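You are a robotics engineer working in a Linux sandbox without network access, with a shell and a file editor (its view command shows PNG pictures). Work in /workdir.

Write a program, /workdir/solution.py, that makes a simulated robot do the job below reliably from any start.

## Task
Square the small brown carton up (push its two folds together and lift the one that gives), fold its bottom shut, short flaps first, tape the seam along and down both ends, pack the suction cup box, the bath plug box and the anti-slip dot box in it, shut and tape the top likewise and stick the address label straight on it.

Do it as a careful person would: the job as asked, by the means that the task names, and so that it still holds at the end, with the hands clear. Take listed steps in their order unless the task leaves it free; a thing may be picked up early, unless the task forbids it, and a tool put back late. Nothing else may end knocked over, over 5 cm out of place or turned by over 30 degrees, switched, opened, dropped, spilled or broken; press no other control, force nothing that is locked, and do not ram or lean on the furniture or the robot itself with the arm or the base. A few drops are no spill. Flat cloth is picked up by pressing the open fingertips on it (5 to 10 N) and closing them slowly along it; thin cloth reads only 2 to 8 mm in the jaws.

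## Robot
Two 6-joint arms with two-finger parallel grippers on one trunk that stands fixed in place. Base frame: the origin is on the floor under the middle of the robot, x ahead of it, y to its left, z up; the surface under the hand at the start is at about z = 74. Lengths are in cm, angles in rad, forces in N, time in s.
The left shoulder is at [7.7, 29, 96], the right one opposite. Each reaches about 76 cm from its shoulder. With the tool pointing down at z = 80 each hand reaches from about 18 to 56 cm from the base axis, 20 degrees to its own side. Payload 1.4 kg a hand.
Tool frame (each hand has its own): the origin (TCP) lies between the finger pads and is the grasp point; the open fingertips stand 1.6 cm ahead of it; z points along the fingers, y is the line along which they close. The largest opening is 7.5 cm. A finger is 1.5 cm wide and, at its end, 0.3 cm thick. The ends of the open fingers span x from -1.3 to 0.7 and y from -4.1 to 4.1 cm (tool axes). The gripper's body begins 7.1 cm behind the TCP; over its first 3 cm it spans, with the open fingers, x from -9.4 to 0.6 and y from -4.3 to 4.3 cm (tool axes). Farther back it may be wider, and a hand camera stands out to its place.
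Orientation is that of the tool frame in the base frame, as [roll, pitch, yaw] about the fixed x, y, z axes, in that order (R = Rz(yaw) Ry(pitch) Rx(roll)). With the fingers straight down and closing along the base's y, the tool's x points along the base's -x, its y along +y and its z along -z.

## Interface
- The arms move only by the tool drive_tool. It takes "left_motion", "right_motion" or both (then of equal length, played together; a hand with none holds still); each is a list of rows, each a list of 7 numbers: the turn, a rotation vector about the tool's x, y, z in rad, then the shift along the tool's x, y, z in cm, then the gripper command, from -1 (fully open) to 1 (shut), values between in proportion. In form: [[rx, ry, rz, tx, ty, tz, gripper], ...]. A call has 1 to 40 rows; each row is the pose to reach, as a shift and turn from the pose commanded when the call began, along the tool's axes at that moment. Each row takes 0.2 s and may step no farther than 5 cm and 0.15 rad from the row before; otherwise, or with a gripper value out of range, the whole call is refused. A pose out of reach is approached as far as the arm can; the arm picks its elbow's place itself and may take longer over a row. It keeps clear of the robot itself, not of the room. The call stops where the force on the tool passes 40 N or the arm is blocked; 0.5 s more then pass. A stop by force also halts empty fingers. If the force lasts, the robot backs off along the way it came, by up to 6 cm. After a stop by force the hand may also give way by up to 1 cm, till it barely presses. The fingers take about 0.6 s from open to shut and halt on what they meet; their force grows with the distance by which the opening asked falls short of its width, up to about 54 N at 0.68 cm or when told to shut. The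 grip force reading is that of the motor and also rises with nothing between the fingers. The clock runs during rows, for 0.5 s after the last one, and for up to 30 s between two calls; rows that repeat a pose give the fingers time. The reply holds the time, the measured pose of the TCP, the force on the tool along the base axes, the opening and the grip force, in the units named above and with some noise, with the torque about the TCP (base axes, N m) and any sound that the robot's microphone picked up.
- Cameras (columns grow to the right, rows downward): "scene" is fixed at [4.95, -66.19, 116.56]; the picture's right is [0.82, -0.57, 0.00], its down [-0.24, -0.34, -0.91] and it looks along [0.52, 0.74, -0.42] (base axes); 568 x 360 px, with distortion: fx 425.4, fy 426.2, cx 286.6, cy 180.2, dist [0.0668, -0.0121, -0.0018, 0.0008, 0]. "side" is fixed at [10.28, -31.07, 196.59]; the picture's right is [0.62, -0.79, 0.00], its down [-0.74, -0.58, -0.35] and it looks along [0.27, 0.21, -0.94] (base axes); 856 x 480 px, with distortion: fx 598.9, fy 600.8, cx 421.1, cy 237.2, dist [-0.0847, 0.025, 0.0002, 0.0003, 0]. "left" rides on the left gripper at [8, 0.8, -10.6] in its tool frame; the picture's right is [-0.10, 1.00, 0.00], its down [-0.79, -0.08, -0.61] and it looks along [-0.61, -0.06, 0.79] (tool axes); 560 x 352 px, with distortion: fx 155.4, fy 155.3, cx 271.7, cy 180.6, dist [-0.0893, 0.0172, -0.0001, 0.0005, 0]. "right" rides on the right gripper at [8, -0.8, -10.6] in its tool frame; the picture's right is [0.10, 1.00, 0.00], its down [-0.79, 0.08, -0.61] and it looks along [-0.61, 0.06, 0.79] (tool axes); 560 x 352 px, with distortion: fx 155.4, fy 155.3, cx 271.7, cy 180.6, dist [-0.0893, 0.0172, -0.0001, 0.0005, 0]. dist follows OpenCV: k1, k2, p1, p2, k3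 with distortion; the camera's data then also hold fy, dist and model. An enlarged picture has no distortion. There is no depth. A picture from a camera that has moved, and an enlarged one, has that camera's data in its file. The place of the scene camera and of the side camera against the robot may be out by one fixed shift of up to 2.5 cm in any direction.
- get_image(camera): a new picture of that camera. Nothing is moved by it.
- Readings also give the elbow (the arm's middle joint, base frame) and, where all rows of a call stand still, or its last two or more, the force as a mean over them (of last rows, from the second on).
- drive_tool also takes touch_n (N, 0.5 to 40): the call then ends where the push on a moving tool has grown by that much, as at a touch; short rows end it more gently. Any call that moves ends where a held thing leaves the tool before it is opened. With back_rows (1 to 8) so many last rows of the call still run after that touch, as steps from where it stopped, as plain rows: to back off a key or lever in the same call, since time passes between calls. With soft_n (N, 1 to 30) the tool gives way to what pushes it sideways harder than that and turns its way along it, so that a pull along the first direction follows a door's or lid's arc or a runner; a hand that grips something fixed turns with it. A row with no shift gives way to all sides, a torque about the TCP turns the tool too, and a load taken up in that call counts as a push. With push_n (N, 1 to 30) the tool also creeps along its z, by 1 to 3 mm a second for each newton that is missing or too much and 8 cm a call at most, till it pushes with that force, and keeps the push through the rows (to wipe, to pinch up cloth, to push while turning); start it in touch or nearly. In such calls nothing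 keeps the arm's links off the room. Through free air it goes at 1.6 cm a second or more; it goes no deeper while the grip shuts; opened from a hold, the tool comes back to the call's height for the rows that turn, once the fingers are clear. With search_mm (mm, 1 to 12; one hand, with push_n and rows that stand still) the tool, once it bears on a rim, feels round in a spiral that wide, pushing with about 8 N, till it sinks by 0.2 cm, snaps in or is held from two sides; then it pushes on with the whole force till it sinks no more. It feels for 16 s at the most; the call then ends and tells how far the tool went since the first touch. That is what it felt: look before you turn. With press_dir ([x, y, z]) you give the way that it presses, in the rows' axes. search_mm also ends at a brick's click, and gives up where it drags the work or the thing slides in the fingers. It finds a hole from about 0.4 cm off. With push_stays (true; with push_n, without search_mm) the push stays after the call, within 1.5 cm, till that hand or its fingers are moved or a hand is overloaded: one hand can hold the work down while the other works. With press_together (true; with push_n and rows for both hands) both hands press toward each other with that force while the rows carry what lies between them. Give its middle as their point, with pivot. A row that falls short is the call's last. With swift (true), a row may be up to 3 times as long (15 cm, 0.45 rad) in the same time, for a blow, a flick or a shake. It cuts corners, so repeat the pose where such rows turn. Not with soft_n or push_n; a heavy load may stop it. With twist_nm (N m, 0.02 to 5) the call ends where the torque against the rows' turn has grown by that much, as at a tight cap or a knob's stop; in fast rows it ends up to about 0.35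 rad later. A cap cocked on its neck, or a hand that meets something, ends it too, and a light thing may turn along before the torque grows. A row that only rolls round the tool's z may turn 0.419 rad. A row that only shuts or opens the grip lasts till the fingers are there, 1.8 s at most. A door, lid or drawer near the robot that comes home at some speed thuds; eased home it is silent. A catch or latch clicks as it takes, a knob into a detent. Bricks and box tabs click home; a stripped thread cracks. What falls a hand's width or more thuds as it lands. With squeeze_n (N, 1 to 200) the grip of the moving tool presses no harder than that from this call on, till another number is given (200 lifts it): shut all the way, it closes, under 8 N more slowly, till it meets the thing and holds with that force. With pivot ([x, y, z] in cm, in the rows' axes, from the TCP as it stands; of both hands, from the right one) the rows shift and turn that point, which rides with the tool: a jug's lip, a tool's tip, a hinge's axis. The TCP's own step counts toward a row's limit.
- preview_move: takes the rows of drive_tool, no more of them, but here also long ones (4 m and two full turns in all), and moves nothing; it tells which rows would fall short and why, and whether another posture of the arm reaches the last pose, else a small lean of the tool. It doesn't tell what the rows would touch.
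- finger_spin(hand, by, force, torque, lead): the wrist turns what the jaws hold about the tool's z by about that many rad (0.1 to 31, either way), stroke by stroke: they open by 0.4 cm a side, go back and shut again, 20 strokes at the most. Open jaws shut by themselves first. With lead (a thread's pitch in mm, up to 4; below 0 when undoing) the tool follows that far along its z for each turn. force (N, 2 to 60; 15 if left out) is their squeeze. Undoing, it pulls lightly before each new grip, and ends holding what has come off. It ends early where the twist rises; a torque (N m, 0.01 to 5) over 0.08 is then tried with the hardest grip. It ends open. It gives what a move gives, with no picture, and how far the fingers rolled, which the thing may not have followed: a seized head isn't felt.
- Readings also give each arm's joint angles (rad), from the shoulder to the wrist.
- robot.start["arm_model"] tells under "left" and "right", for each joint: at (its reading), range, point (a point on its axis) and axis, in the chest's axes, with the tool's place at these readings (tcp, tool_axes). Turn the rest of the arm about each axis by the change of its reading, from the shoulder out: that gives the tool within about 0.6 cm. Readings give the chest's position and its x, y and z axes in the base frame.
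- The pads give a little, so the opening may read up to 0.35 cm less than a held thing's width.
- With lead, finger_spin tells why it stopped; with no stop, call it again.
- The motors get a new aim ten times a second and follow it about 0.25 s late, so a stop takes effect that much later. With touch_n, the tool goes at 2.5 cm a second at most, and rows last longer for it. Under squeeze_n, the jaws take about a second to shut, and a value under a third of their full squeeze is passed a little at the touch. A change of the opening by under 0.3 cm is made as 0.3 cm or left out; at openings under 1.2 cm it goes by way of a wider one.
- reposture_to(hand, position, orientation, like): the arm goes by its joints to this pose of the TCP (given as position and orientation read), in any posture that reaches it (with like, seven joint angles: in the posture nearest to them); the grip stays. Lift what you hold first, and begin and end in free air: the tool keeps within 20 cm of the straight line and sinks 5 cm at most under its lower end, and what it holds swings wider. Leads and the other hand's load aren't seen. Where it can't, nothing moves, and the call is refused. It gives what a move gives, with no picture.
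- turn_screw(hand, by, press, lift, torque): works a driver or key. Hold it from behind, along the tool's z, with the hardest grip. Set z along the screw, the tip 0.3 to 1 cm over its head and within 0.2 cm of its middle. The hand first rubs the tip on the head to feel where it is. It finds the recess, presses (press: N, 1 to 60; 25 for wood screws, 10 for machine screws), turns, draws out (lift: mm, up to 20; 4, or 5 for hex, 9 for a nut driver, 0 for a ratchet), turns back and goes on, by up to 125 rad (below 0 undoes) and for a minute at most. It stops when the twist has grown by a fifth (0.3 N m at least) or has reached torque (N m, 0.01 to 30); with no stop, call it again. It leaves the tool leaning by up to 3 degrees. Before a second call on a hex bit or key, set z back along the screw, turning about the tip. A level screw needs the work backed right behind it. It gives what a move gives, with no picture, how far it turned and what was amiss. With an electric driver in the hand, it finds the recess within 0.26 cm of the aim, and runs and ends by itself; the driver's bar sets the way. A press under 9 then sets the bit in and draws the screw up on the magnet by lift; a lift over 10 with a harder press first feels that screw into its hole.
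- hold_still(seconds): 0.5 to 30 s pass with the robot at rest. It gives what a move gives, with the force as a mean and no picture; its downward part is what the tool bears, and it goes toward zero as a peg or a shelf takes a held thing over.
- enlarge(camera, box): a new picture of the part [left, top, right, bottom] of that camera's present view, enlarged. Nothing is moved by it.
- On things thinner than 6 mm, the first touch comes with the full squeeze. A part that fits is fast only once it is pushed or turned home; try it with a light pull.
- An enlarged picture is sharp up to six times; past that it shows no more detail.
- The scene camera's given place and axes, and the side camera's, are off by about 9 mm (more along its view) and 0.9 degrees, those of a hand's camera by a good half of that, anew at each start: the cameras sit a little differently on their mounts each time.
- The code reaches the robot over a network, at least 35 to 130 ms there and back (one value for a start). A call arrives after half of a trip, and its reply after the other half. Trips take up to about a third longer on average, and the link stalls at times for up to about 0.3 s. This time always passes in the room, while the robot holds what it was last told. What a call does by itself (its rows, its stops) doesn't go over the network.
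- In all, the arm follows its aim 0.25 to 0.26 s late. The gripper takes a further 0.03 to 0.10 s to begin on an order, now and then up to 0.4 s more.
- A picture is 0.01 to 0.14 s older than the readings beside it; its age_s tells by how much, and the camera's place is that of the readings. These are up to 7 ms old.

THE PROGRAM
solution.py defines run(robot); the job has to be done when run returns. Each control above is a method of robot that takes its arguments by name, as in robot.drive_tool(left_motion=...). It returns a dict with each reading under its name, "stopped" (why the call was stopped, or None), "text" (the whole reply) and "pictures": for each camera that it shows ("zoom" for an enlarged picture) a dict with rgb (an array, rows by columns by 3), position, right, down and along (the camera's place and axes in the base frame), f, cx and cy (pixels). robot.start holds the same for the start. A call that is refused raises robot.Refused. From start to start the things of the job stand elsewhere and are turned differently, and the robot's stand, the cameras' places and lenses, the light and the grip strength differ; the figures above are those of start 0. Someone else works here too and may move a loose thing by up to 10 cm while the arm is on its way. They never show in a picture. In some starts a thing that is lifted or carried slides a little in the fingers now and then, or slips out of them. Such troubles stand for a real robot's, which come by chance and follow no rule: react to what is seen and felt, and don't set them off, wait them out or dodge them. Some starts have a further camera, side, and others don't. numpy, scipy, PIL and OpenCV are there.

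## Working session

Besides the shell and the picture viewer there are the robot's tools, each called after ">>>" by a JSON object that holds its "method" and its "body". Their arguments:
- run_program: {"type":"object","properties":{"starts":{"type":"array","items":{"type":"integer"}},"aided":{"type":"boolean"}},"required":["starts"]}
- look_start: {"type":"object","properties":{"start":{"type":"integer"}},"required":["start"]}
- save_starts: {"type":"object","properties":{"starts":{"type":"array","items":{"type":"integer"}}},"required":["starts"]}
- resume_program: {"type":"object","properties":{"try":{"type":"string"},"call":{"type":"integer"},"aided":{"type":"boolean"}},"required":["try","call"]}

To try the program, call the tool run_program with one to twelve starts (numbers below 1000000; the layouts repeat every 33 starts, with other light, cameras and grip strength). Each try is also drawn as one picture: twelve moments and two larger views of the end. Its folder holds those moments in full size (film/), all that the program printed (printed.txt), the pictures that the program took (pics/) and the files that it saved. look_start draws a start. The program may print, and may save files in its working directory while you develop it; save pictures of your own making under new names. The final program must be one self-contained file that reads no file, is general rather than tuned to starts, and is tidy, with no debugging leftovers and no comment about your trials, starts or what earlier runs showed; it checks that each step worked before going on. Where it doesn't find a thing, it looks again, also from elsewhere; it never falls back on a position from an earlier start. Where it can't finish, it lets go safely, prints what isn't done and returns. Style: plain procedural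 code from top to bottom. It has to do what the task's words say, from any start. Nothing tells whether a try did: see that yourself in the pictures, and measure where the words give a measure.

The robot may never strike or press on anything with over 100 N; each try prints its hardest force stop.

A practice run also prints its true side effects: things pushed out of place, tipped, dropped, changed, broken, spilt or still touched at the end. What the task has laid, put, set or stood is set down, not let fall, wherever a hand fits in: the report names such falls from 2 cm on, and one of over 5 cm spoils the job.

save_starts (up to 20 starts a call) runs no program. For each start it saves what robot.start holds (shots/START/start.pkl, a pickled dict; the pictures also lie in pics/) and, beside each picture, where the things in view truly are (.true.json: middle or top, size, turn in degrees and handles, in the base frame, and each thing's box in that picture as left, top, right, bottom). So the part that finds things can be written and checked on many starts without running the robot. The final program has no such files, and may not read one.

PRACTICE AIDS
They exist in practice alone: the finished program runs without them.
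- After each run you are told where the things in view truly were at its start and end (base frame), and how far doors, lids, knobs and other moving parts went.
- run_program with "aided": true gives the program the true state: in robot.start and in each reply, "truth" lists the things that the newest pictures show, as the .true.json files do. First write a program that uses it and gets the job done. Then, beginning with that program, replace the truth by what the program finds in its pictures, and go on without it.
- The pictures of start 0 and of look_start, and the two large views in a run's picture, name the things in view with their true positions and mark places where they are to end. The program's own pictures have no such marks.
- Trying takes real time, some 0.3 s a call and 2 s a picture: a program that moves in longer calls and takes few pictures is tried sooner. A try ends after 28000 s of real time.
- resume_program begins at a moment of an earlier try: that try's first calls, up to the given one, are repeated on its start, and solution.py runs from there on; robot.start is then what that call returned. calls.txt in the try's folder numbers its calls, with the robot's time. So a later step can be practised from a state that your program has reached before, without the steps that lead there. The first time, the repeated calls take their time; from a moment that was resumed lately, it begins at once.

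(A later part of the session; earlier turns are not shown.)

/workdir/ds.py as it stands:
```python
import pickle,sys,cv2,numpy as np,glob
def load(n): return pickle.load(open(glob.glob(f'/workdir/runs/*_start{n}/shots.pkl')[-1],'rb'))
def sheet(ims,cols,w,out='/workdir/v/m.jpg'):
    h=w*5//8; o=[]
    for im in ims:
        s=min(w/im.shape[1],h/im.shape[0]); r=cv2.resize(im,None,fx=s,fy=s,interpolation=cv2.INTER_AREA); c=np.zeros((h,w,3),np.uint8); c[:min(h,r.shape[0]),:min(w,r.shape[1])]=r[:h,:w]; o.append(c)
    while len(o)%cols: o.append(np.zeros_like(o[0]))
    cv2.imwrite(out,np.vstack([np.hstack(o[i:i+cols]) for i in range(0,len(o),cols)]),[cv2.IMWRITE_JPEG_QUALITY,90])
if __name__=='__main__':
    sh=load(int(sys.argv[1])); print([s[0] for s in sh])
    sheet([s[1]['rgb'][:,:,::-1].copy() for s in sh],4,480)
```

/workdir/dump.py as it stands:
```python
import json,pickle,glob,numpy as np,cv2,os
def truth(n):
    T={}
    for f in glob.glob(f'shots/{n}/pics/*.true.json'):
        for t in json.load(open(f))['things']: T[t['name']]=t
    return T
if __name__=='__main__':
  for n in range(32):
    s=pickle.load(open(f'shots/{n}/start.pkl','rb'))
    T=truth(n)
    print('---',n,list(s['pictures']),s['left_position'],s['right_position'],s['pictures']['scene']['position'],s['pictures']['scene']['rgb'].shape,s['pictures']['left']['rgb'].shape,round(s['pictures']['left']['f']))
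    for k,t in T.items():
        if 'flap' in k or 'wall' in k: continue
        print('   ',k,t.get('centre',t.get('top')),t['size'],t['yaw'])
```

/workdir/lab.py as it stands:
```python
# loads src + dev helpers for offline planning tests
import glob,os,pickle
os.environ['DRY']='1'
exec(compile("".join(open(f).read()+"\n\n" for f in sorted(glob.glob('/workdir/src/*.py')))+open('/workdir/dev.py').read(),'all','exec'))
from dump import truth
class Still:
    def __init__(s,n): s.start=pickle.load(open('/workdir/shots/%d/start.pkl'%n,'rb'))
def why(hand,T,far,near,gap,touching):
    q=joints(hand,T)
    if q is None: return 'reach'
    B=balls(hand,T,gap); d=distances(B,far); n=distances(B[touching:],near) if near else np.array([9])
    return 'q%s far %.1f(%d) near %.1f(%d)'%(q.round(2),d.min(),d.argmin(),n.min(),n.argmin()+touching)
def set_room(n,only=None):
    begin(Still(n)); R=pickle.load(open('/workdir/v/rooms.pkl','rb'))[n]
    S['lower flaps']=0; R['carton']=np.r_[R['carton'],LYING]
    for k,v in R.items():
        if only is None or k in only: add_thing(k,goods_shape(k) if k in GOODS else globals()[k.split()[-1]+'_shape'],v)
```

```bash
cd /workdir && cat src/30_sight.py src/35_survey.py
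```

```text
# ---------------------------------------------------------------- seeing
# A thing is a set of coloured blocks that depends on a few numbers; these are fitted to the edges in the pictures.

COLOURS = {  # hue, its spread, least and most saturation, in the plane of log(red / green) and log(blue / green)
    "card": (304.5, 14, 0.2, 0.56), "tape": (301, 11, 0.54, 2.0), "yellow": (283, 9, 0.5, 2.0), "brown": (303, 22, 0.17, 2.0),
    "green": (220, 25, 0.3, 2.0), "blue": (158, 13, 0.35, 2.0), "steel blue": (136, 12, 0.35, 2.0)}
CAMERA_SPREAD = (np.repeat((0.7, 1.5), 3), vec(0.35, 0.35, 0.35, 0.1, 0.1, 0.12, 0.3, 0.8, 1.5, 3.5, 1.4, 2.5, 0.35, 0.35, 0.25))  # fixed, on a hand
VIEW_SPREAD = (np.repeat((0.03, 0.05), 3), np.repeat((0.4, 0.15), 3))
FINGER_RIM = ((0.6, 4.12, 1.2), (0.6, 4.18, 0.5), (0.6, 4.36, -0.5), (0.6, 4.6, -1.5), (0.6, 5.02, -2.5), (0.6, 5.46, -3.5), (0.6, 5.86, -4.5),
              (0.4, 3.75, 1.2), (-0.6, 3.75, 0.5), (-1.5, 3.75, -0.5), (-2.2, 3.75, -1.5), (-2.9, 3.75, -2.5), (-3.5, 3.75, -3.5))
CORNERS = np.array([(x, y, z) for x in (-1, 1) for y in (-1, 1) for z in (-1, 1)], float)
EDGES = [(i, j) for i in range(8) for j in range(i) if np.abs(CORNERS[i] - CORNERS[j]).sum() == 2]


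def likeness(colours, kind):
    """From 0 to 1, how well white-balanced colours match a kind."""
    logs = np.log(colours + 0.05)
    red, blue, light = logs[..., 0] - logs[..., 1], logs[..., 2] - logs[..., 1], colours.mean(axis=-1)
    saturation = np.hypot(red, blue)
    if kind in COLOURS:
        hue, spread, least, most = COLOURS[kind]
        off = np.abs(wrap(np.degrees(np.arctan2(blue, red)) - hue))
        return np.clip(np.minimum(2 - 1.5 * off / spread, 0.5 + np.minimum(saturation - least, most - saturation) / 0.1), 0, 1)
    if kind == "dark":
        return np.clip(2.5 - light / 0.18, 0, 1)
    grey = np.clip(2.5 - saturation / 0.08, 0, 1)
    return grey * np.clip(light / 0.2 - 2.2 if kind == "white" else np.minimum(light / 0.1 - 3, (blue - red) / 0.06 + 1.3), 0, 1)


def painted_over(rgb):
    """The picture with the print on the small boxes covered in their own colours."""
    plain = np.ptp(np.log(rgb + 0.05), axis=2) < 0.6
    for kind, _ in GOODS.values():
        like = (likeness(rgb, kind) > 0.4).astype(np.uint8)
        for outline in cv2.findContours(cv2.dilate(like, np.ones((5, 5))), cv2.RETR_EXTERNAL, cv2.CHAIN_APPROX_SIMPLE)[0]:
            if cv2.contourArea(outline) > 80:
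                hull = cv2.erode(cv2.fillConvexPoly(0 * like, cv2.convexHull(outline), 1), np.ones((5, 5))) > 0
                if like[hull].sum() > 0.25 * hull.sum():
                    rgb[hull & plain & (like == 0)] = np.median(rgb[hull & (like > 0)], axis=0)
    return rgb


def make_view(camera, picture):
    """A picture with its white balanced, its camera's data and the arms as they stood."""
    rgb = cv2.GaussianBlur(np.asarray(picture["rgb"], np.float32), (0, 0), 0.7)
    some = rgb[::4, ::4].reshape(-1, 3)
    greys = some[(np.ptp(np.log(some + 8), axis=1) < 0.3) & (some.max(axis=1) < 250)]
    white = np.median(greys[greys.sum(axis=1) >= np.percentile(greys.sum(axis=1), 65)], axis=0) if len(greys) else vec(140, 140, 140)
    axes = Rotation.from_matrix(np.column_stack([picture[axis] for axis in ("right", "down", "along")])).as_matrix()
    view = dict(camera=camera, rgb=painted_over((rgb / white).astype(np.float32)), mount=frame(axes, picture["position"]), numbers=np.zeros(6),
                focus=vec(picture["f"], picture.get("fy", picture["f"])), middle=vec(picture["cx"], picture["cy"]),
                lens=np.asarray(picture.get("dist", np.zeros(5)), float))
    if camera in HANDS:
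        view.update(mount=inv(S["read"][camera]) @ view["mount"], joints=joints(camera, S["read"][camera], AS_READ))
    S["cameras"].setdefault(camera, dict(numbers=np.zeros(15 if camera in HANDS else 6), seat=np.zeros(3)))
    view["T"] = camera_pose(view)
    view["hidden"] = arms_in(view)
    return view


def nudge(numbers):
    """The pose for a turn in degrees and a shift."""
    return frame(cv2.Rodrigues(np.radians(numbers[:3]))[0], numbers[3:6])


def camera_pose(view, numbers=None):
    """A camera's numbers are the error of its mount and, for a hand's camera, its arm's joint offsets and shift."""
    camera = S["cameras"][view["camera"]]
    numbers = camera["numbers"] if numbers is None else numbers
    T = view["mount"] @ frame(None, camera["seat"]) @ nudge(numbers) @ nudge(view["numbers"])
    if view["camera"] in HANDS:
        return arm_chain(view["camera"], view["joints"], skew_for(view["camera"], numbers[6:12], numbers[12:]))[0] @ T
    return T


def project(view, points):
    """Pixels of points; those behind the camera or far outside its view get a place well off the picture."""
    d = at(inv(view["T"]), points)
    depth = np.maximum(d[..., 2], 1e-3)
    x, y = d[..., 0] / depth, d[..., 1] / depth
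    k1, k2, p1, p2, k3 = view["lens"]
    r = np.minimum(x * x + y * y, 9.0)
    scale = 1 + r * (k1 + r * (k2 + r * k3)) if view["camera"] in HANDS else 1 + np.minimum(r, 1) * (k1 + np.minimum(r, 1) * k2)
    bent = np.stack([x * scale + 2 * p1 * x * y + p2 * (r + 2 * x * x), y * scale + p1 * (r + 2 * y * y) + 2 * p2 * x * y], axis=-1)
    return np.clip(bent * view["focus"] + view["middle"], -5e3, 5e3)


def arms_in(view):
    """Mask of the picture where the robot and what it holds may be."""
    mask = np.zeros(view["rgb"].shape[:2], np.uint8)
    eye, circle = view["T"][:3, 3], np.array([(cos(a), sin(a)) for a in range(0, 360, 30)])
    for hand in HANDS:
        own, B = hand == view["camera"], standing(hand)
        shoulder, elbow = arm_chain(hand, reached(hand, S["pose"][hand]))[1][:2]
        B = np.vstack([B] + [np.r_[shoulder + (elbow - shoulder) * t, 4.5] for t in (0, 0.25, 0.5)])
        groups = [np.arange(0, FINGERS, 2), np.arange(1, FINGERS, 2)] + [[i] for i in range(FINGERS, len(B))]
        for group in groups:
            outline = []
            for ball in B[group]:
                to = ball[:3] - eye
                radius = ball[3] + (0.4 if own else 1.2)
                if to @ view["T"][:3, 2] > 2 * radius and not (own and np.linalg.norm(to) < 10.5 and len(group) == 1):
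                    side = unit(cross(to, view["T"][:3, 1]))
                    outline.append(project(view, ball[:3] + radius * circle @ np.array([side, unit(cross(to, side))])))
            if outline:
                cv2.fillConvexPoly(mask, cv2.convexHull(np.vstack(outline).astype(np.int32)), 1)
    return mask


def colours_at(view, pixels):
    """Colours at pixels, and whether each of these lies in the picture and is not hidden by the robot."""
    flat = pixels.reshape(-1, 2).astype(np.float32)
    flat = np.vstack([flat, np.zeros((-len(flat) % 256, 2), np.float32)]).reshape(-1, 256, 2)
    count = pixels[..., 0].size
    colours = cv2.remap(view["rgb"], flat, None, cv2.INTER_LINEAR, borderMode=cv2.BORDER_REPLICATE).reshape(-1, 3)[:count]
    hidden = cv2.remap(view["hidden"], flat, None, cv2.INTER_NEAREST, borderValue=1).ravel()[:count]
    return colours.reshape(*pixels.shape[:-1], 3), hidden.reshape(pixels.shape[:-1]) == 0


def seat_camera(hand, views):
    """Find how a hand's camera is shifted on its mount from the rims of the open fingers in its pictures."""
    own = [view for view in views if view["camera"] == hand]
    lightest = dict(own[0], rgb=np.minimum(np.max([view["rgb"] for view in own], axis=0), 0.6), hidden=0 * own[0]["hidden"], T=own[0]["mount"])
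    for step in (0.2, 0.04):
        shifts, contrast = S["cameras"][hand]["seat"] + step * np.array(list(product(range(-8, 9), range(-8, 9), range(-14, 15)))), 0
        for (x, y, z), side in product(FINGER_RIM, (1, -1)):
            pixels, out = project(lightest, vec(x, side * y, z) - shifts @ lightest["T"][:3, :3].T), vec(2 * side * np.sign(y - 4), 0)
            contrast += (colours_at(lightest, pixels + out)[0] - colours_at(lightest, pixels - out)[0]).sum(axis=1)
        S["cameras"][hand]["seat"] = shifts[contrast.argmax()]
    for view in own:
        view["T"] = camera_pose(view)


def first_hit(eye, points, blocks):
    """For the rays from the eye through points: the first block met (-1 for none), its distance and its face's normal."""
    R, p, half = blocks
    rays = (points - eye) / np.linalg.norm(points - eye, axis=1)[:, None]
    origin, way = np.einsum("bi,bij->bj", eye - p, R)[:, None], rays @ R + 1e-12
    middle, width = -origin / way, half[:, None] / np.abs(way)
    enter, leave = (middle - width).max(axis=2), (middle + width).min(axis=2)
    enter = np.where((enter < leave) & (enter > 0), enter, np.inf)
    which, each = enter.argmin(axis=0), np.arange(len(points))
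    distance, face = enter[which, each], (middle - width)[which, each].argmax(axis=1)
    return np.where(np.isfinite(distance), which, -1), distance, R[which, :, face]


def coloured(name, numbers=None):
    return [part for part in parts_of(name, numbers) if part[2]]


def edge_points(parts):
    """Points on the blocks' edges: the block of each, and its place and its edge's direction in that block's frame."""
    owners, places, ways = [], [], []
    for index, (_, half, _) in enumerate(parts):
        for i, j in EDGES:
            a, b = CORNERS[i] * half, CORNERS[j] * half
            length = np.abs(a - b).sum()
            count = int(min(length / 1.3, 4 * math.sqrt(length) - 2) + 0.3)
            places += [(a + (b - a) * (k + 0.5) / count) / half for k in range(count)]
            owners += [index] * count
            ways += [(b - a) / length] * count
    return np.array(owners), np.array(places), np.array(ways)


def placed(parts, owners, places):
    R, p, half = packed(parts)
    return np.einsum("nij,nj->ni", R[owners], places * half[owners]) + p[owners]


def find_edges(view, parts, samples, others, reach):
    """Look across a thing's visible edges for their place in a picture, up to `reach` pixels away.

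    Gives the samples used, their normals in the picture, where along these the edges lie, and a weight for each."""
    owners, places, ways = samples
    eye, P = camera_pose(view)[:3, 3], placed(parts, owners, places)
    across = np.cross(np.einsum("nij,nj->ni", packed(parts)[0][owners], ways), P - eye)
    distance = np.linalg.norm(P - eye, axis=1)
    across *= (distance / view["focus"][0] / (np.linalg.norm(across, axis=1) + 1e-9))[:, None]
    blocks, use = packed(parts + others), np.flatnonzero(colours_at(view, project(view, P))[1])
    (a, far_a, face_a), (b, far_b, face_b) = (first_hit(eye, P[use] + across[use] * side, blocks) for side in (0.4, -0.4))
    flip = far_b < far_a
    inner, outer = np.where(flip, b, a), np.where(flip, a, b)
    seen = (inner >= 0) & (inner < len(parts)) & (np.abs(np.minimum(far_a, far_b) - distance[use]) < 0.45)
    across[use[~flip]] *= -1
    use, inner, outer, near, far = use[seen], inner[seen], outer[seen], np.minimum(far_a, far_b)[seen], np.maximum(far_a, far_b)[seen]
    kinds = np.array([kind for _, _, kind in parts + others] + [""])
    beyond, far_beyond, face_beyond = first_hit(eye, P[use] + across[use] * 2.5, blocks)
    _, _, face_within = first_hit(eye, P[use] - across[use] * 2.5, blocks)
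    outline = (kinds[outer] != kinds[inner]) & (kinds[beyond] != kinds[inner])
    crease = (kinds[beyond] == kinds[inner]) & (np.abs((face_beyond * face_within).sum(axis=1)) < 0.8) & (np.abs((face_a * face_b).sum(axis=1)) < 0.8)[seen]
    step = (kinds[outer] == kinds[inner]) & (kinds[beyond] == kinds[inner]) & (far - near > 2)
    use, inner, outline = (v[outline | crease | step] for v in (use, inner, outline))
    if not len(use):
        return use, np.zeros((0, 2)), np.zeros(0), np.zeros(0), outline
    pixels = project(view, P[use])
    tangents = project(view, P[use] + 0.02 * np.einsum("nij,nj->ni", packed(parts)[0][owners[use]], ways[use])) - pixels
    tangents /= np.linalg.norm(tangents, axis=1)[:, None] + 1e-12
    normals = tangents[:, ::-1] * vec(1, -1)
    normals *= np.sign((normals * (project(view, P[use] + across[use]) - pixels)).sum(axis=1))[:, None]
    offsets = np.arange(-reach - 3, reach + 4)
    colours, shown = colours_at(view, pixels[:, None, None] + normals[:, None, None] * offsets[:, None, None] + tangents[:, None, None] * vec(-1.5, 0, 1.5)[:, None])
    colours, shown = colours.mean(axis=2), shown.all(axis=2)
    like = np.zeros(shown.shape)
    for kind in set(kinds[inner]):
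        like[kinds[inner] == kind] = likeness(colours[kinds[inner] == kind], kind)
    contrast = np.linalg.norm(np.sqrt(colours[:, 2:]) - np.sqrt(colours[:, :-2]), axis=2)
    before, here, after = contrast[:, 1:-3], contrast[:, 2:-2], contrast[:, 3:-1]
    inside, outside = np.maximum(like[:, :-6], like[:, 1:-5]), like[:, 6:]
    worth = here / (here + 0.05) * (here >= before) * (here > after) * (here > 0.015) * shown[:, :-6] * shown[:, 6:]
    worth *= np.where(outline[:, None], inside * (1 - 0.85 * outside), 0.4 * inside * outside)
    best = (worth / (1 + (offsets[3:-3] / reach) ** 2)).argmax(axis=1)
    each = np.arange(len(use))
    before, here, after = before[each, best], here[each, best], after[each, best]
    found = offsets[3:-3][best] + 0.5 * (before - after) / np.minimum(before - 2 * here + after, -1e-6)
    return use, normals, (normals * pixels).sum(axis=1) + found, worth[each, best], outline


def camera_slopes(view):
    """How a view's own numbers would have to change to stand in for each of its camera's."""
    numbers = S["cameras"][view["camera"]]["numbers"]
    steps = [inv(view["T"]) @ camera_pose(view, numbers + 0.01 * axis) for axis in np.eye(len(numbers))]
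    return np.array([np.r_[np.degrees([D[2, 1], D[0, 2], D[1, 0]]), D[:3, 3]] for D in steps]).T / 0.01


def fit(views, spreads, reaches=(14, 9, 6, 4, 3), calibrate=False):
    """Adjust things, each within about its spread, and the views' errors to the edges in the pictures.

    Each thing is left with the doubt in its numbers, the count of its outline's points in view and the share of them found."""
    things, cameras = S["things"], sorted({view["camera"] for view in views}) if calibrate else []
    owners = [things[name] for name in spreads] + views + [S["cameras"][camera] for camera in cameras]
    starts = np.cumsum([0] + [len(owner["numbers"]) for owner in owners])
    columns = {id(owner): slice(a, b) for owner, a, b in zip(owners, starts, starts[1:])}
    expected = np.r_[np.concatenate([numbers_of(name) for name in spreads]), np.zeros(starts[-1] - starts[len(spreads)])]
    spread = 1e-4 + np.concatenate(list(spreads.values()) + [VIEW_SPREAD[view["camera"] in HANDS] for view in views]
                                   + [CAMERA_SPREAD[camera in HANDS] for camera in cameras])
    samples = {name: edge_points(coloured(name)) for name in spreads}
    for reach in reaches:
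        parts, rows, misses, weights = {name: coloured(name) for name in things}, [], [], []
        for name in spreads:
            P, found_count, count = placed(parts[name], *samples[name][:2]), 0, 0
< truncated lines 241-257 >
...atenate([owner["numbers"] for owner in owners]), np.zeros(starts[-1])
        for scale in (0.6, 0.4, 0.25, 0.2, 0.2):
            w = weight / (1 + ((miss - J @ step) / (scale * reach)) ** 2) ** 2 / (reach / 2.5) ** 2
            normal = (J.T * w) @ J + np.diag(spread ** -2.0)
            step = np.linalg.solve(normal, (J.T * w) @ miss + (expected - now) / spread ** 2)
        doubt = np.sqrt(np.diag(np.linalg.inv(normal)))
        for owner in owners:
            owner.update(numbers=(now + step)[columns[id(owner)]], doubt=doubt[columns[id(owner)]])
        for view in views:
            view["T"] = camera_pose(view)


def colour_map(views, kind, points):
    """How far the views agree that points have a colour."""
    total, count = 0.0, 0.3
    for view in views:
        colours, shown = colours_at(view, project(view, points))
        away = np.linalg.norm(points - view["T"][:3, 3], axis=-1)
        weight = shown * np.clip(view["focus"][0] * (view["T"][2, 3] - TABLE) / away ** 2 / 2, 0.05, 1)
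        total, count = total + weight * likeness(colours, kind), count + weight
    return total / count


def marks(parts):
    """For each colour of some blocks, points just within their rims and just outside, with the weight of each."""
    found = {}
    for kind in {kind for _, _, kind in parts if kind}:
        alike, rims = [part for part in parts if part[2] == kind], {1: [], -1: []}
        band = np.clip(0.2 * max(half[:2].min() for _, half, _ in alike), 0.7, 2.5)
        for (T, half, _), sign in product(alike, rims):
            a, b = np.maximum(half[:2] - sign * band, 0.1)
            xs, ys = (np.linspace(-end, end, 2 + int(end / band / 1.5)) for end in (a, b))
            heights = (-half[2], half[2]) if half[2] > 1 else (half[2],)
            rims[sign] += list(at(T, list(product(xs, (-b, b), heights)) + list(product((-a, a), ys[1:-1], heights))))
        inner, outer = (np.array(rim)[np.unique(np.round(np.array(rim) / band / 2), axis=0, return_index=True)[1]] for rim in rims.values())
        outer = outer[distances(np.c_[outer, np.zeros(len(outer))], packed(alike)) > 0.6 * band]
        found[kind] = np.vstack([inner, outer]), np.r_[np.full(len(inner), 1 / len(inner)), np.full(len(outer), -1 / len(outer))]
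    return found


def search(views, parts, middle, reach, yaws, taken=None):
    """The likeliest few x, y and turn, within reach of a place and outside what is taken, for blocks that are given at zero."""
    wanted = marks(parts)
    rim = int(max(np.linalg.norm(points[:, :2], axis=1).max() for points, _ in wanted.values())) + 2
    grid = np.stack(np.meshgrid(*[np.arange(-reach - rim, reach + rim + 1.0)] * 2, [0.0], indexing="ij"), -1)[:, :, 0] + (*middle[:2], 0)
    scores = np.zeros((len(yaws), 2 * reach + 1, 2 * reach + 1))
    if taken:
        places = grid[rim:-rim, rim:-rim].reshape(-1, 3) + UP * (TABLE + 0.6)
        scores -= ((distances(np.c_[places, np.ones(len(places))], taken) < 0) | (over_table(places) < 0)).reshape(scores.shape[1:])
    for kind, (points, weights) in wanted.items():
        heights = (2 * points[:, 2]).round() / 2
        maps = {height: colour_map(views, kind, grid + UP * height) for height in set(heights)}
        for score, yaw in zip(scores, yaws):
            for (x, y, _), height, weight in zip((points @ turn(UP, yaw).T + rim).round().astype(int), heights, weights / len(wanted)):
                score += weight * maps[height][x:x + 2 * reach + 1, y:y + 2 * reach + 1]
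    found = []
    for _ in range(6):
        k, x, y = np.unravel_index(scores.argmax(), scores.shape)
        found.append((scores[k, x, y], vec(middle[0] + x - reach, middle[1] + y - reach, yaws[k])))
        scores[np.abs(np.subtract(yaws, yaws[k])) < 25, max(0, x - 2):x + 3, max(0, y - 2):y + 3] = -1
    return found
# ---------------------------------------------------------------- finding things

TABLE_SIZE = vec(55.2, 123.6)
DRAWINGS = [(22.9, y) for y in (15, 5, -5, -15)] + [(14, y) for y in (15, 5, -5)] + [(5, y) for y in (11.3, 8.7, -8.7, -11.3)]
LOOKOUTS = (((27, 24, 104), (15, 6, -30), 0), ((31, 10, 104), (12, -14, -30), 70), ((39, 20, 104), (10, -8, -30), -70))
CAMERA, GAZE = vec(8, 0, -10.6), unit((-0.25, 0, 1))  # in the tool's frame, where the camera is and where it sees past the fingers
PLACE_SPREAD = (2, 2, 10)
MIRROR = np.diag([1.0, -1.0, 1.0, 1.0])


def top_shape(numbers):
    return [block(on_table(numbers, -0.1), (*TABLE_SIZE, 0.2), "cool grey")]


def table_shape(numbers):
    return [block(on_table(numbers, -10), (300, 300, 20))]


def walls_shape(numbers):
    """The table stands in a corner."""
    return [block(on_table(numbers) @ frame(None, (TABLE_SIZE[0] / 2 + 11.5, 0, 0)), (20, 300, 200)),
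            block(on_table(numbers) @ frame(None, (0, TABLE_SIZE[1] / 2 + 11.5, 0)), (300, 20, 200))]


def leaflet_face(numbers):
    return on_table(numbers) @ frame(turn((0, 1, 0), -61), (-9.65, 0, 0))


def leaflet_shape(numbers):
    return [block(leaflet_face(numbers) @ frame(None, (15.1, 0, -0.15)), (30.2, 42, 0.3), "white")]


def roll_shape(numbers):
    return ring(on_table(numbers, 2.4), 3.8, 5.4, 4.8, "brown") + [block(on_table(numbers, 2.4), (10, 10, 4.8))]


def paper_shape(numbers):
    return [block(on_table(numbers, 1.2), (30, 14, 2.4), "card")]


def over_table(places):
    """How far places lie within the table's edges."""
    return (TABLE_SIZE / 2 - np.abs(at(inv(on_table(numbers_of("table"))), places)[..., :2])).min(axis=-1)


def carton_outline(numbers):
    """One block round the carton, up to its lowest upper flap."""
    corners = np.array([at(T, CORNERS * half) for T, half, _ in carton_shape(numbers)])
    low, high = corners.min(axis=(0, 1)), corners.max(axis=(0, 1))
    if abs(numbers[TILT] - STANDING) < 1:
        high[2] = max(corners[2::3, :, 2].max(axis=1).min(), corners[0, :, 2].max())
    return [block(frame(None, (low + high) / 2), high - low, "card")]


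def best_fit(views, name, shape, guesses, spread=PLACE_SPREAD):
    """Fit a thing from each of some guesses, which come with a worth each, and keep the best."""
    tried, most = [], max(worth for worth, _ in guesses)
    for worth, numbers in guesses:
        if worth >= most - 0.35 * abs(most):
            add_thing(name, shape, numbers)
            fit(views, {name: spread}, (14, 9, 6, 4, 3))
            tried.append(dict(S["things"][name], worth=worth))
    S["things"][name] = max(tried, key=lambda thing: thing["worth"] / 2 + quality(thing))
    return S["things"][name]


def quality(thing):
    return thing["share"] * thing["count"] / (thing["count"] + 20)


def well_seen(name):
    thing = S["things"][name]
    return thing["share"] > (0.55 if name == "carton" else 0.4) and thing["count"] > 25 and thing["doubt"][:2].max() < 0.3


def recognise(views):
    """Find all the things on the table, and with them how the cameras and the arms truly stand."""
    zero, flat = np.zeros(3), vec(0, 0, 0, 2, 0, 0, 0, 0, LYING)
    S.update({"things": {}, "lower flaps": 0})
    flat[:3] = search(views, carton_outline(flat), (42, 0), 40, range(-90, 90, 6))[0][1]
    add_thing("carton", carton_shape, flat)
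    fit(views, {"carton": (3, 3, 6, 0, 0, 0, 0, 0, 0)}, (36, 26, 18, 12, 8, 5, 4), True)
    drawings = [block(leaflet_face(zero) @ frame(None, (x, y, 0)), (5.5, 6.5, 0.1), "brown") for x, y in DRAWINGS]
    best_fit(views, "leaflet", leaflet_shape, search(views, drawings, flat, 50, range(-75, 76, 3))[:1], (1, 1, 2))
    L, yaw = on_table(numbers_of("leaflet")), numbers_of("leaflet")[2]
    best_fit(views, "table", top_shape, search(views, top_shape(zero), at(L, (-17.6, 3, 0)), 2, yaw + np.arange(-4, 5))[:1], (1, 1, 3))
    table = numbers_of("table")
    add_thing("table", table_shape, table)
    add_thing("walls", walls_shape, table)
    wanted = [("paper", paper_shape, range(0, 180, 6)), ("gun", gun_shape, range(0, 360, 6)), ("feeder", feeder_shape, range(-70, 71, 10))]
    wanted += [(name, goods_shape(name), range(0, 180, 15)) for name in GOODS] + [(name, roll_shape, [0]) for name in ("roll", "other roll")]
    for name, shape, yaws in wanted:
        best_fit(views, name, shape, search(views, shape(zero), table, 62, table[2] + np.array(yaws), room("table")))
    spreads = {name: np.r_[PLACE_SPREAD, 0 * thing["numbers"][3:]] for name, thing in S["things"].items() if thing.get("share", 0) > 0.25}
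    fit(views, spreads, (20, 14, 9, 6, 4, 3, 3), True)
    for hand in HANDS:
        set_skew(hand, skew_for(hand, *np.split(S["cameras"][hand]["numbers"][6:], [6])))


def snapshot(robot, camera):
    """A camera's view since the last move."""
    if camera not in S["views"]:
        S["views"][camera] = make_view(camera, note(robot.get_image(camera=camera))["pictures"][camera])
    return S["views"][camera]


def views_of(robot, point):
    """The views of the fixed cameras and of those on the hands that face a point."""
    return [snapshot(robot, camera) for camera in S["cameras"] if camera not in HANDS or unit(at(inv(S["pose"][camera]), point) - CAMERA) @ GAZE > 0.4]


def middle_of(name):
    """The middle of a thing and how far it reaches from there."""
    corners = np.vstack([at(T, CORNERS * half) for T, half, _ in coloured(name)])
    middle = (corners.min(axis=0) + corners.max(axis=0)) / 2
    return middle, np.linalg.norm(corners - middle, axis=1).max()


def peer(robot, hands, middle, size, liking, left_out=None):
    """Take the hand that suits best to where its camera sees round a point, along a direction that a function likes; gives that view."""
    blocks, options = room(), []
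    for hand, R, distance in product(hands, leanings(60), (17 + size, 22 + 1.4 * size)):
        T = frame(R, middle - R @ (CAMERA + GAZE * distance))
        if slack(hand, T) > 0.1:
            options.append((liking(R @ GAZE) - 0.08 * np.abs(reached(hand, T) - reached(hand, S["pose"][hand])).sum() - distance / 100, hand, T))
    for _, hand, T in sorted(options, key=lambda option: -option[0]):
        clear = spare_room(balls(hand, T, 7.5), blocks, standing(other(hand))).min() > 4
        if clear and first_hit(at(T, CAMERA), middle[None], room(left_out))[1][0] > np.linalg.norm(middle - at(T, CAMERA)):
            travel(robot, hand, T)
            return [snapshot(robot, hand)]
    return []


def new_view(robot, hands, name, views):
    """Add to the views one of a thing from a new side."""
    middle, size = middle_of(name)
    known = [unit(middle - view["T"][:3, 3]) for view in views if np.linalg.norm(middle - view["T"][:3, 3]) < 24 + 1.5 * size]
    views += peer(robot, hands, middle, size, lambda gaze: min([np.linalg.norm(gaze - way) for way in known] + [0.8]), name)


def survey(robot):
    """Look the table over from above, then its things from nearer by."""
    views = [make_view(camera, picture) for camera, picture in robot.start["pictures"].items()]
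    for point, way, roll in LOOKOUTS:
        left = tool(point, way, (-1, 0, -1)) @ frame(turn(UP, roll))
        right = shifted(MIRROR @ left @ MIRROR, (0, -12, 0))
        drive(robot, {hand: joint_path(hand, S["aim"][hand], T) for hand, T in zip(HANDS, (left, right))})
        views += [snapshot(robot, camera) for camera in (HANDS if roll else S["cameras"])]
    for hand in HANDS:
        seat_camera(hand, views)
    recognise(views)
    for hand, name in (("right", "gun"), ("left", "feeder"), ("left", "carton"), ("left", "bath plug box"), ("right", "carton"), ("right", "gun")):
        new_view(robot, [hand], name, views)
    recognise(views)
    S["gun's place"] = numbers_of("gun").copy()
    keep_look(robot, "survey", views)  #DEV


def locate(views, name, believed, reach):
    """Find a thing in the views within reach of where it is believed to be."""
    shape, plain = S["things"][name]["shape"], np.r_[0, 0, 0, believed[3:]]
    if name == "carton":
        loose = 14 if abs(believed[TILT] - STANDING) < 1 else 4
        pattern, yaws, spread = carton_outline(plain), range(-40, 41, 8), (*PLACE_SPREAD, 1 if S["lower flaps"] else 6, *[loose] * 4, 0)
    else:
        pattern, yaws, spread = shape(plain), range(-90, 90, 15) if name in GOODS else range(-60, 61, 6), PLACE_SPREAD
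    guesses = [(worth, np.r_[place, believed[3:]]) for worth, place in search(views, pattern, believed, reach, believed[2] + np.array(yaws))[:4]]
    return best_fit(views, name, shape, guesses + [(guesses[0][0], believed)], spread)


def carton_guesses():
    """Other ways in which the carton may have come to be."""
    if abs(numbers_of("carton")[TILT] - STANDING) < 1:
        flaps = [(0, 0, short, other_short) for short, other_short in product((10, 92), repeat=2)] + [(*long, 92, 92) for long in ((0, 55), (55, 0), (55, 55), (90, 90))]
        return [carton_but(FLAPS, angles) for angles in flaps] + [carton_but(TILT, LYING)]
    return [carton_but(THETA, theta) for theta in (2, 25, 50, 75) if not S["lower flaps"]] + [carton_but(TILT, tilt) for tilt in (STANDING, LYING, UPSIDE_DOWN)[:2 + (S["lower flaps"] > 0)]]


def look(robot, name, others=(), free=HANDS):
    """See where a thing is now, if need be from elsewhere with the free hands; it may also be as other sets of numbers say."""
    before = S["things"][name]
    views = views_of(robot, middle_of(name)[0])
    for reach in (13, 14, 20, 30, 45):
        found = [locate(views, name, numbers, reach) for numbers in (before["numbers"], *others)]
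        S["things"][name] = max(found, key=lambda thing: quality(thing) + 0.03 * (thing is found[0]))
        keep_look(robot, name, views, before, found)  #DEV
        if well_seen(name):
            return
        S["things"][name] = before
        if not free:
            return
        others = carton_guesses() if name == "carton" and reach > 13 else others
        new_view(robot, [hand for hand in free if hand not in S["load"]], name, views)
    raise Failed("the %s is not to be seen" % name)


def confirm(robot, name):
    """Make sure that a thing has stayed where the hands are about to take it."""
    aims, before = dict(S["aim"]), numbers_of(name)
    look(robot, name)
    if np.linalg.norm((numbers_of(name) - before)[PLACE] * vec(1, 1, middle_of(name)[1] / 60)) > 1.5:
        raise Failed("the %s was moved" % name)
    if any(S["aim"][hand] is not aims[hand] for hand in HANDS):
        travel_both(robot, aims, S["grip"])


def shows(robot, kind, points):
    """For each camera that can see some points, the share of them that has a colour."""
    seen = []
    for view in views_of(robot, points.mean(axis=0)):
        colours, shown = colours_at(view, project(view, points))
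        shown &= first_hit(view["T"][:3, 3], points, packed([part for name in S["things"] for part in coloured(name)]))[1] > np.linalg.norm(points - view["T"][:3, 3], axis=1) - 1
        if shown.sum() > len(points) / 3:
            seen.append(likeness(colours[shown], kind).mean())
    log("  shows", kind, np.round(seen, 2))  #DEV
    return seen
```

```bash
cd /workdir && cat see.py; ls runs/070_start135 | head -80 | tr '\n' ' '; grep -n "def keep_look" -A25 dev.py
```

```text
# offline helpers on the survey datasets
exec(open('/workdir/lab.py').read())
from ds import load, sheet
def views_of(n, count=99):
    begin(Still(0)); V=[]; T={}
    for cam,pic,tr_,read,gap in load(n)[:count]:
        S['read']=dict(read); S['pose']=dict(read); S['aim']=dict(read); S['gap']=dict(gap)
        V.append(make_view(cam,pic))
    for h in HANDS: seat_camera(h,V[:8])
    for s in load(n):
        for t in s[2]: T[t['name'].replace('small brown carton ','')]=t
    return V,T
def draw(view,names=None,reach=4,scale=2):
    im=cv2.resize(np.clip(view['rgb'][:,:,::-1]*190,0,255).astype(np.uint8),None,fx=scale,fy=scale,interpolation=cv2.INTER_CUBIC)
    im[cv2.resize(view['hidden'],None,fx=scale,fy=scale,interpolation=0)>0,0]=90
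    parts={k:coloured(k) for k in S['things']}
    for k in names or parts:
        if not any(p[2] for p in parts[k]): continue
        sm=edge_points(parts[k]); P=placed(parts[k],*sm[:2])
        use,nr,found,worth,outline=find_edges(view,parts[k],sm,[p for j in parts if j!=k for p in parts[j]],reach)
        for p,w,o in zip(project(view,P[use]),worth,outline):
            cv2.circle(im,tuple(int(v) for v in ((p+.5)*scale-.5)*4),6,((0,255,0) if w>.15 else (0,0,255)) if o else (255,255,0),-1,cv2.LINE_AA,2)
    return im
def crop(view,im,P,r,scale=2):
    u=project(view,np.array([P],float))[0]*scale; k=view['focus'][0]*r/np.linalg.norm(np.array(P)-view['T'][:3,3])*scale
    M=np.array([[k/240,0,u[0]-k],[0,k/240,u[1]-k*5/8]]); return cv2.warpAffine(im,M,(480,300),flags=cv2.WARP_INVERSE_MAP|cv2.INTER_LINEAR)
class Tr: 
    def __init__(s,T): s.truth=T
SETS=(33,34,36,40,42,44,45,47,49,59)
calls.txt ck_ready0.pkl ck_s0.pkl ck_s1.pkl ck_s2.pkl ck_s3.pkl ck_s4.pkl ck_s5.pkl ck_s6.pkl ck_s7.pkl ck_s8.pkl ck_s9.pkl film film.png log.txt look_023_surv.pkl look_026_bath.pkl look_026_cart.pkl look_031_bath.pkl look_044_bath.pkl look_050_cart.pkl look_061_cart.pkl look_073_cart.pkl look_073_suct.pkl look_078_suct.pkl look_090_suct.pkl look_095_cart.pkl look_104_cart.pkl look_108_cart.pkl look_114_cart.pkl look_130_cart.pkl look_136_cart.pkl look_151_cart.pkl look_151_gun.pkl look_156_gun.pkl look_164_cart.pkl look_164_gun.pkl look_169_gun.pkl look_180_gun.pkl look_184_gun.pkl look_192_cart.pkl look_197_cart.pkl look_201_in h.pkl look_232_cart.pkl look_238_cart.pkl look_247_cart.pkl look_247_suct.pkl look_252_cart.pkl look_261_cart.pkl look_266_cart.pkl look_272_suct.pkl look_283_suct.pkl look_287_suct.pkl look_289_suct.pkl look_300_cart.pkl look_300_in h.pkl look_316_suct.pkl look_318_bath.pkl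 look_318_cart.pkl look_323_bath.pkl look_337_bath.pkl look_339_bath.pkl look_345_bath.pkl look_354_cart.pkl look_354_in h.pkl look_367_bath.pkl look_369_anti.pkl look_369_cart.pkl look_374_anti.pkl look_387_anti.pkl look_393_anti.pkl look_402_cart.pkl look_402_in h.pkl look_414_anti.pkl look_416_cart.pkl look_422_cart.pkl look_438_cart.pkl look_446_cart.pkl look_452_cart.pkl look_468_cart.pkl 204:def keep_look(robot, name, views, before=None, found=()):
205-    for k in ([name] if name != "survey" else ("carton", "gun", "feeder", *GOODS)):
206-        t = S["things"][k]; n = len(_LOG); true = true_place(robot, k) if robot.truth else None
207-        if k == "carton" and true is not None: del _LOG[n:]
208-        d = None if true is None else t["numbers"] - true
209-        if d is not None: d[2] = wrap(d[2], 180)
210-        moved = isinstance(before, dict) and np.abs((t["numbers"] - before["numbers"])[:8] / vec(1, 1, 4, 4, 8, 8, 8, 8)[:len(t["numbers"])]).max() > 1
211-        if moved or not isinstance(before, dict) or not well_seen(k) or len(found) > 1 or (d is not None and np.abs(d[:8] / vec(.8, .8, 3, 4, 10, 10, 16, 16)[:len(d)]).max() > 1):
212-            log("#%d see" % robot.n, k[:7], t["numbers"][:2].round(1), t["numbers"][2:].round(1 if k == "in hand" else 0), *(() if d is None else ("err", d[:2].round(1), d[2:8].round().astype(int))), "s%.0f n%d d%.2f" % (100 * t["share"], t["count"], t["doubt"][:2].max()), *([[int(100 * quality(f)) for f in found]] * (len(found) > 1)))
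213-    if not DRY:
214-        pickle.dump((name, plain_state(), before if isinstance(before, (str, type(None))) else before["numbers"], [v["dev"] for v in views], robot.truth), open("look_%03d_%s.pkl" % (robot.n, name[:4]), "wb"))
215-
216-
217-_make_view = make_view
218-def make_view(camera, picture):
219-    return dict(_make_view(camera, picture), dev=(camera, dict(picture, rgb=cv2.imencode(".jpg", picture["rgb"], [1, 97, cv2.IMWRITE_JPEG_SAMPLING_FACTOR, cv2.IMWRITE_JPEG_SAMPLING_FACTOR_444])[1]), {k: dict(S[k]) for k in ("read", "pose", "gap", "load", "skew")}))
220-def flap_state(robot, angle, lags, forces):
221-    if not robot.truth: return
222-    C, th, fl = true_carton(robot)
223-    log("  flap %d:" % angle, *["%.0f" % fl.get((s, 1), -99) for s in SIDES], "lag", np.round(list(lags.values()), 1), "F", np.round(list(forces.values()), 1), *(() if C is None else ((C - carton()[0])[:2, 3].round(1),)))
```

```bash
cd /workdir && cat lab.py; ls *.py | tr '\n' ' '; grep -l "look_" *.py; sed -n 1,60p dev.py
```

```text
# loads src + dev helpers for offline planning tests
import glob,os,pickle
os.environ['DRY']='1'
exec(compile("".join(open(f).read()+"\n\n" for f in sorted(glob.glob('/workdir/src/*.py')))+open('/workdir/dev.py').read(),'all','exec'))
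from dump import truth
class Still:
    def __init__(s,n): s.start=pickle.load(open('/workdir/shots/%d/start.pkl'%n,'rb'))
def why(hand,T,far,near,gap,touching):
    q=joints(hand,T)
    if q is None: return 'reach'
    B=balls(hand,T,gap); d=distances(B,far); n=distances(B[touching:],near) if near else np.array([9])
    return 'q%s far %.1f(%d) near %.1f(%d)'%(q.round(2),d.min(),d.argmin(),n.min(),n.argmin()+touching)
def set_room(n,only=None):
    begin(Still(n)); R=pickle.load(open('/workdir/v/rooms.pkl','rb'))[n]
    S['lower flaps']=0; R['carton']=np.r_[R['carton'],LYING]
    for k,v in R.items():
        if only is None or k in only: add_thing(k,goods_shape(k) if k in GOODS else globals()[k.split()[-1]+'_shape'],v)
a.py b.py c.py calib.py dev.py dry.py ds.py dump.py ed.py f.py fitk.py k1.py k10.py k11.py k12.py k13.py k1b.py k2.py k3.py k4.py k5.py k6.py k7.py k8.py k9.py l.py lab.py lay.py m.py plan.py q.py r.py see.py solution.py top.py vis.py dev.py
solution.py

# ======== DEV HARNESS ========
import pickle, os, time, sys, traceback
np.set_printoptions(precision=2, suppress=True, linewidth=200)
_LOG = []
DRY = os.environ.get('DRY')
_REC = []
def log(*a):
    _LOG.append(" ".join(("%.2f" % x) if isinstance(x, float) else str(x) for x in a))
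class Dev:
    def __init__(self, robot, n=0):
        self.r = robot; self.n = n; self.start = robot.start; self.Refused = robot.Refused
        self.truth = {t["name"].replace("small brown carton ", ""): t for t in robot.start.get("truth", [])}
        self.t = robot.start.get("time", 0)
    def __getattr__(self, name):
        f = getattr(self.r, name)
        def call(**kw):
            self.n += 1
            r = f(**kw)
            if "truth" in r:
                self.truth = {t["name"].replace("small brown carton ", ""): t for t in r["truth"]}
            self.t = r.get("time", self.t)
            _REC.append((self.n, name, {k: v for k, v in kw.items() if "motion" not in k}, {k: v for k, v in r.items() if k != "pictures"}, {h: S["aim"][h].copy() for h in S.get("aim", {})}))
            extra = [l for l in r["text"].split("\n") if l.split(":")[0] not in ("time", "chest position", "chest axes") and not l.startswith(("left_", "right_")) and "joints allow" not in l and "stops so far" not in l]
            if name not in ("enlarge", "get_image", "preview_move") and extra:
                log("   #%d" % self.n, name, " | ".join(extra)[:260])
            return r
        return call
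def state(robot, tag="", hands=HANDS):
    out = "#%d t%.0f %s" % (robot.n, robot.t, tag)
    for h in hands:
        P, A = S["pose"][h], S["aim"][h]
        out += " %s p%s e%s a%.1f F%s g%.1f" % (h[0].upper(), P[:3, 3].round(1), (P[:3, 3] - A[:3, 3]).round(1), math.degrees(apart(P, A)[1]), S["force"][h].round(0).astype(int), S["gap"][h])
    log(out)
def angles(robot):
    T = robot.truth
    g = lambda k: "%4.0f" % T[k]["now"] if k in T else "   ?"
    ins = T.get("inside", {})
    log("     wall", g("left wall"), g("right wall"), "| bot LRFB", *[g(s + " bottom flap") for s in ("left", "right", "front", "back")], "| top", *[g(s + " top flap") for s in ("left", "right", "front", "back")], "| in", ins.get("top"), ins.get("yaw"))
def dev_project(cam, P):
    d = np.atleast_2d(P) - cam["position"]
    z = d @ cam["along"]
    return np.c_[cam["f"] * (d @ cam["right"]) / z + cam["cx"], cam["f"] * (d @ cam["down"]) / z + cam["cy"]], z
def snap(robot, tag, centre=None, size=22, cams=("scene",)):
    for c in cams:
        if c in HANDS:
            pic = robot.get_image(camera=c)["pictures"][c]
        else:
            cam = S["dev_cams"].get(c)
            if cam is None: continue
            uv, z = dev_project(cam, centre if centre is not None else S["dev_centre"])
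            r = cam["f"] * size / z[0]
            H, W = cam["shape"][:2]
            box = [max(0, uv[0, 0] - r), max(0, uv[0, 1] - r * .62), min(W, uv[0, 0] + r), min(H, uv[0, 1] + r * .62)]
            try:
                pic = robot.enlarge(camera=c, box=[int(b) for b in box])["pictures"]["zoom"]
            except robot.Refused as e:
                log("snap refused", e); continue
        cv2.imwrite("s%03d_%s_%s.jpg" % (robot.n, tag, c), pic["rgb"][:, :, ::-1], [cv2.IMWRITE_JPEG_QUALITY, 92])
def checkpoint(robot, tag):
```

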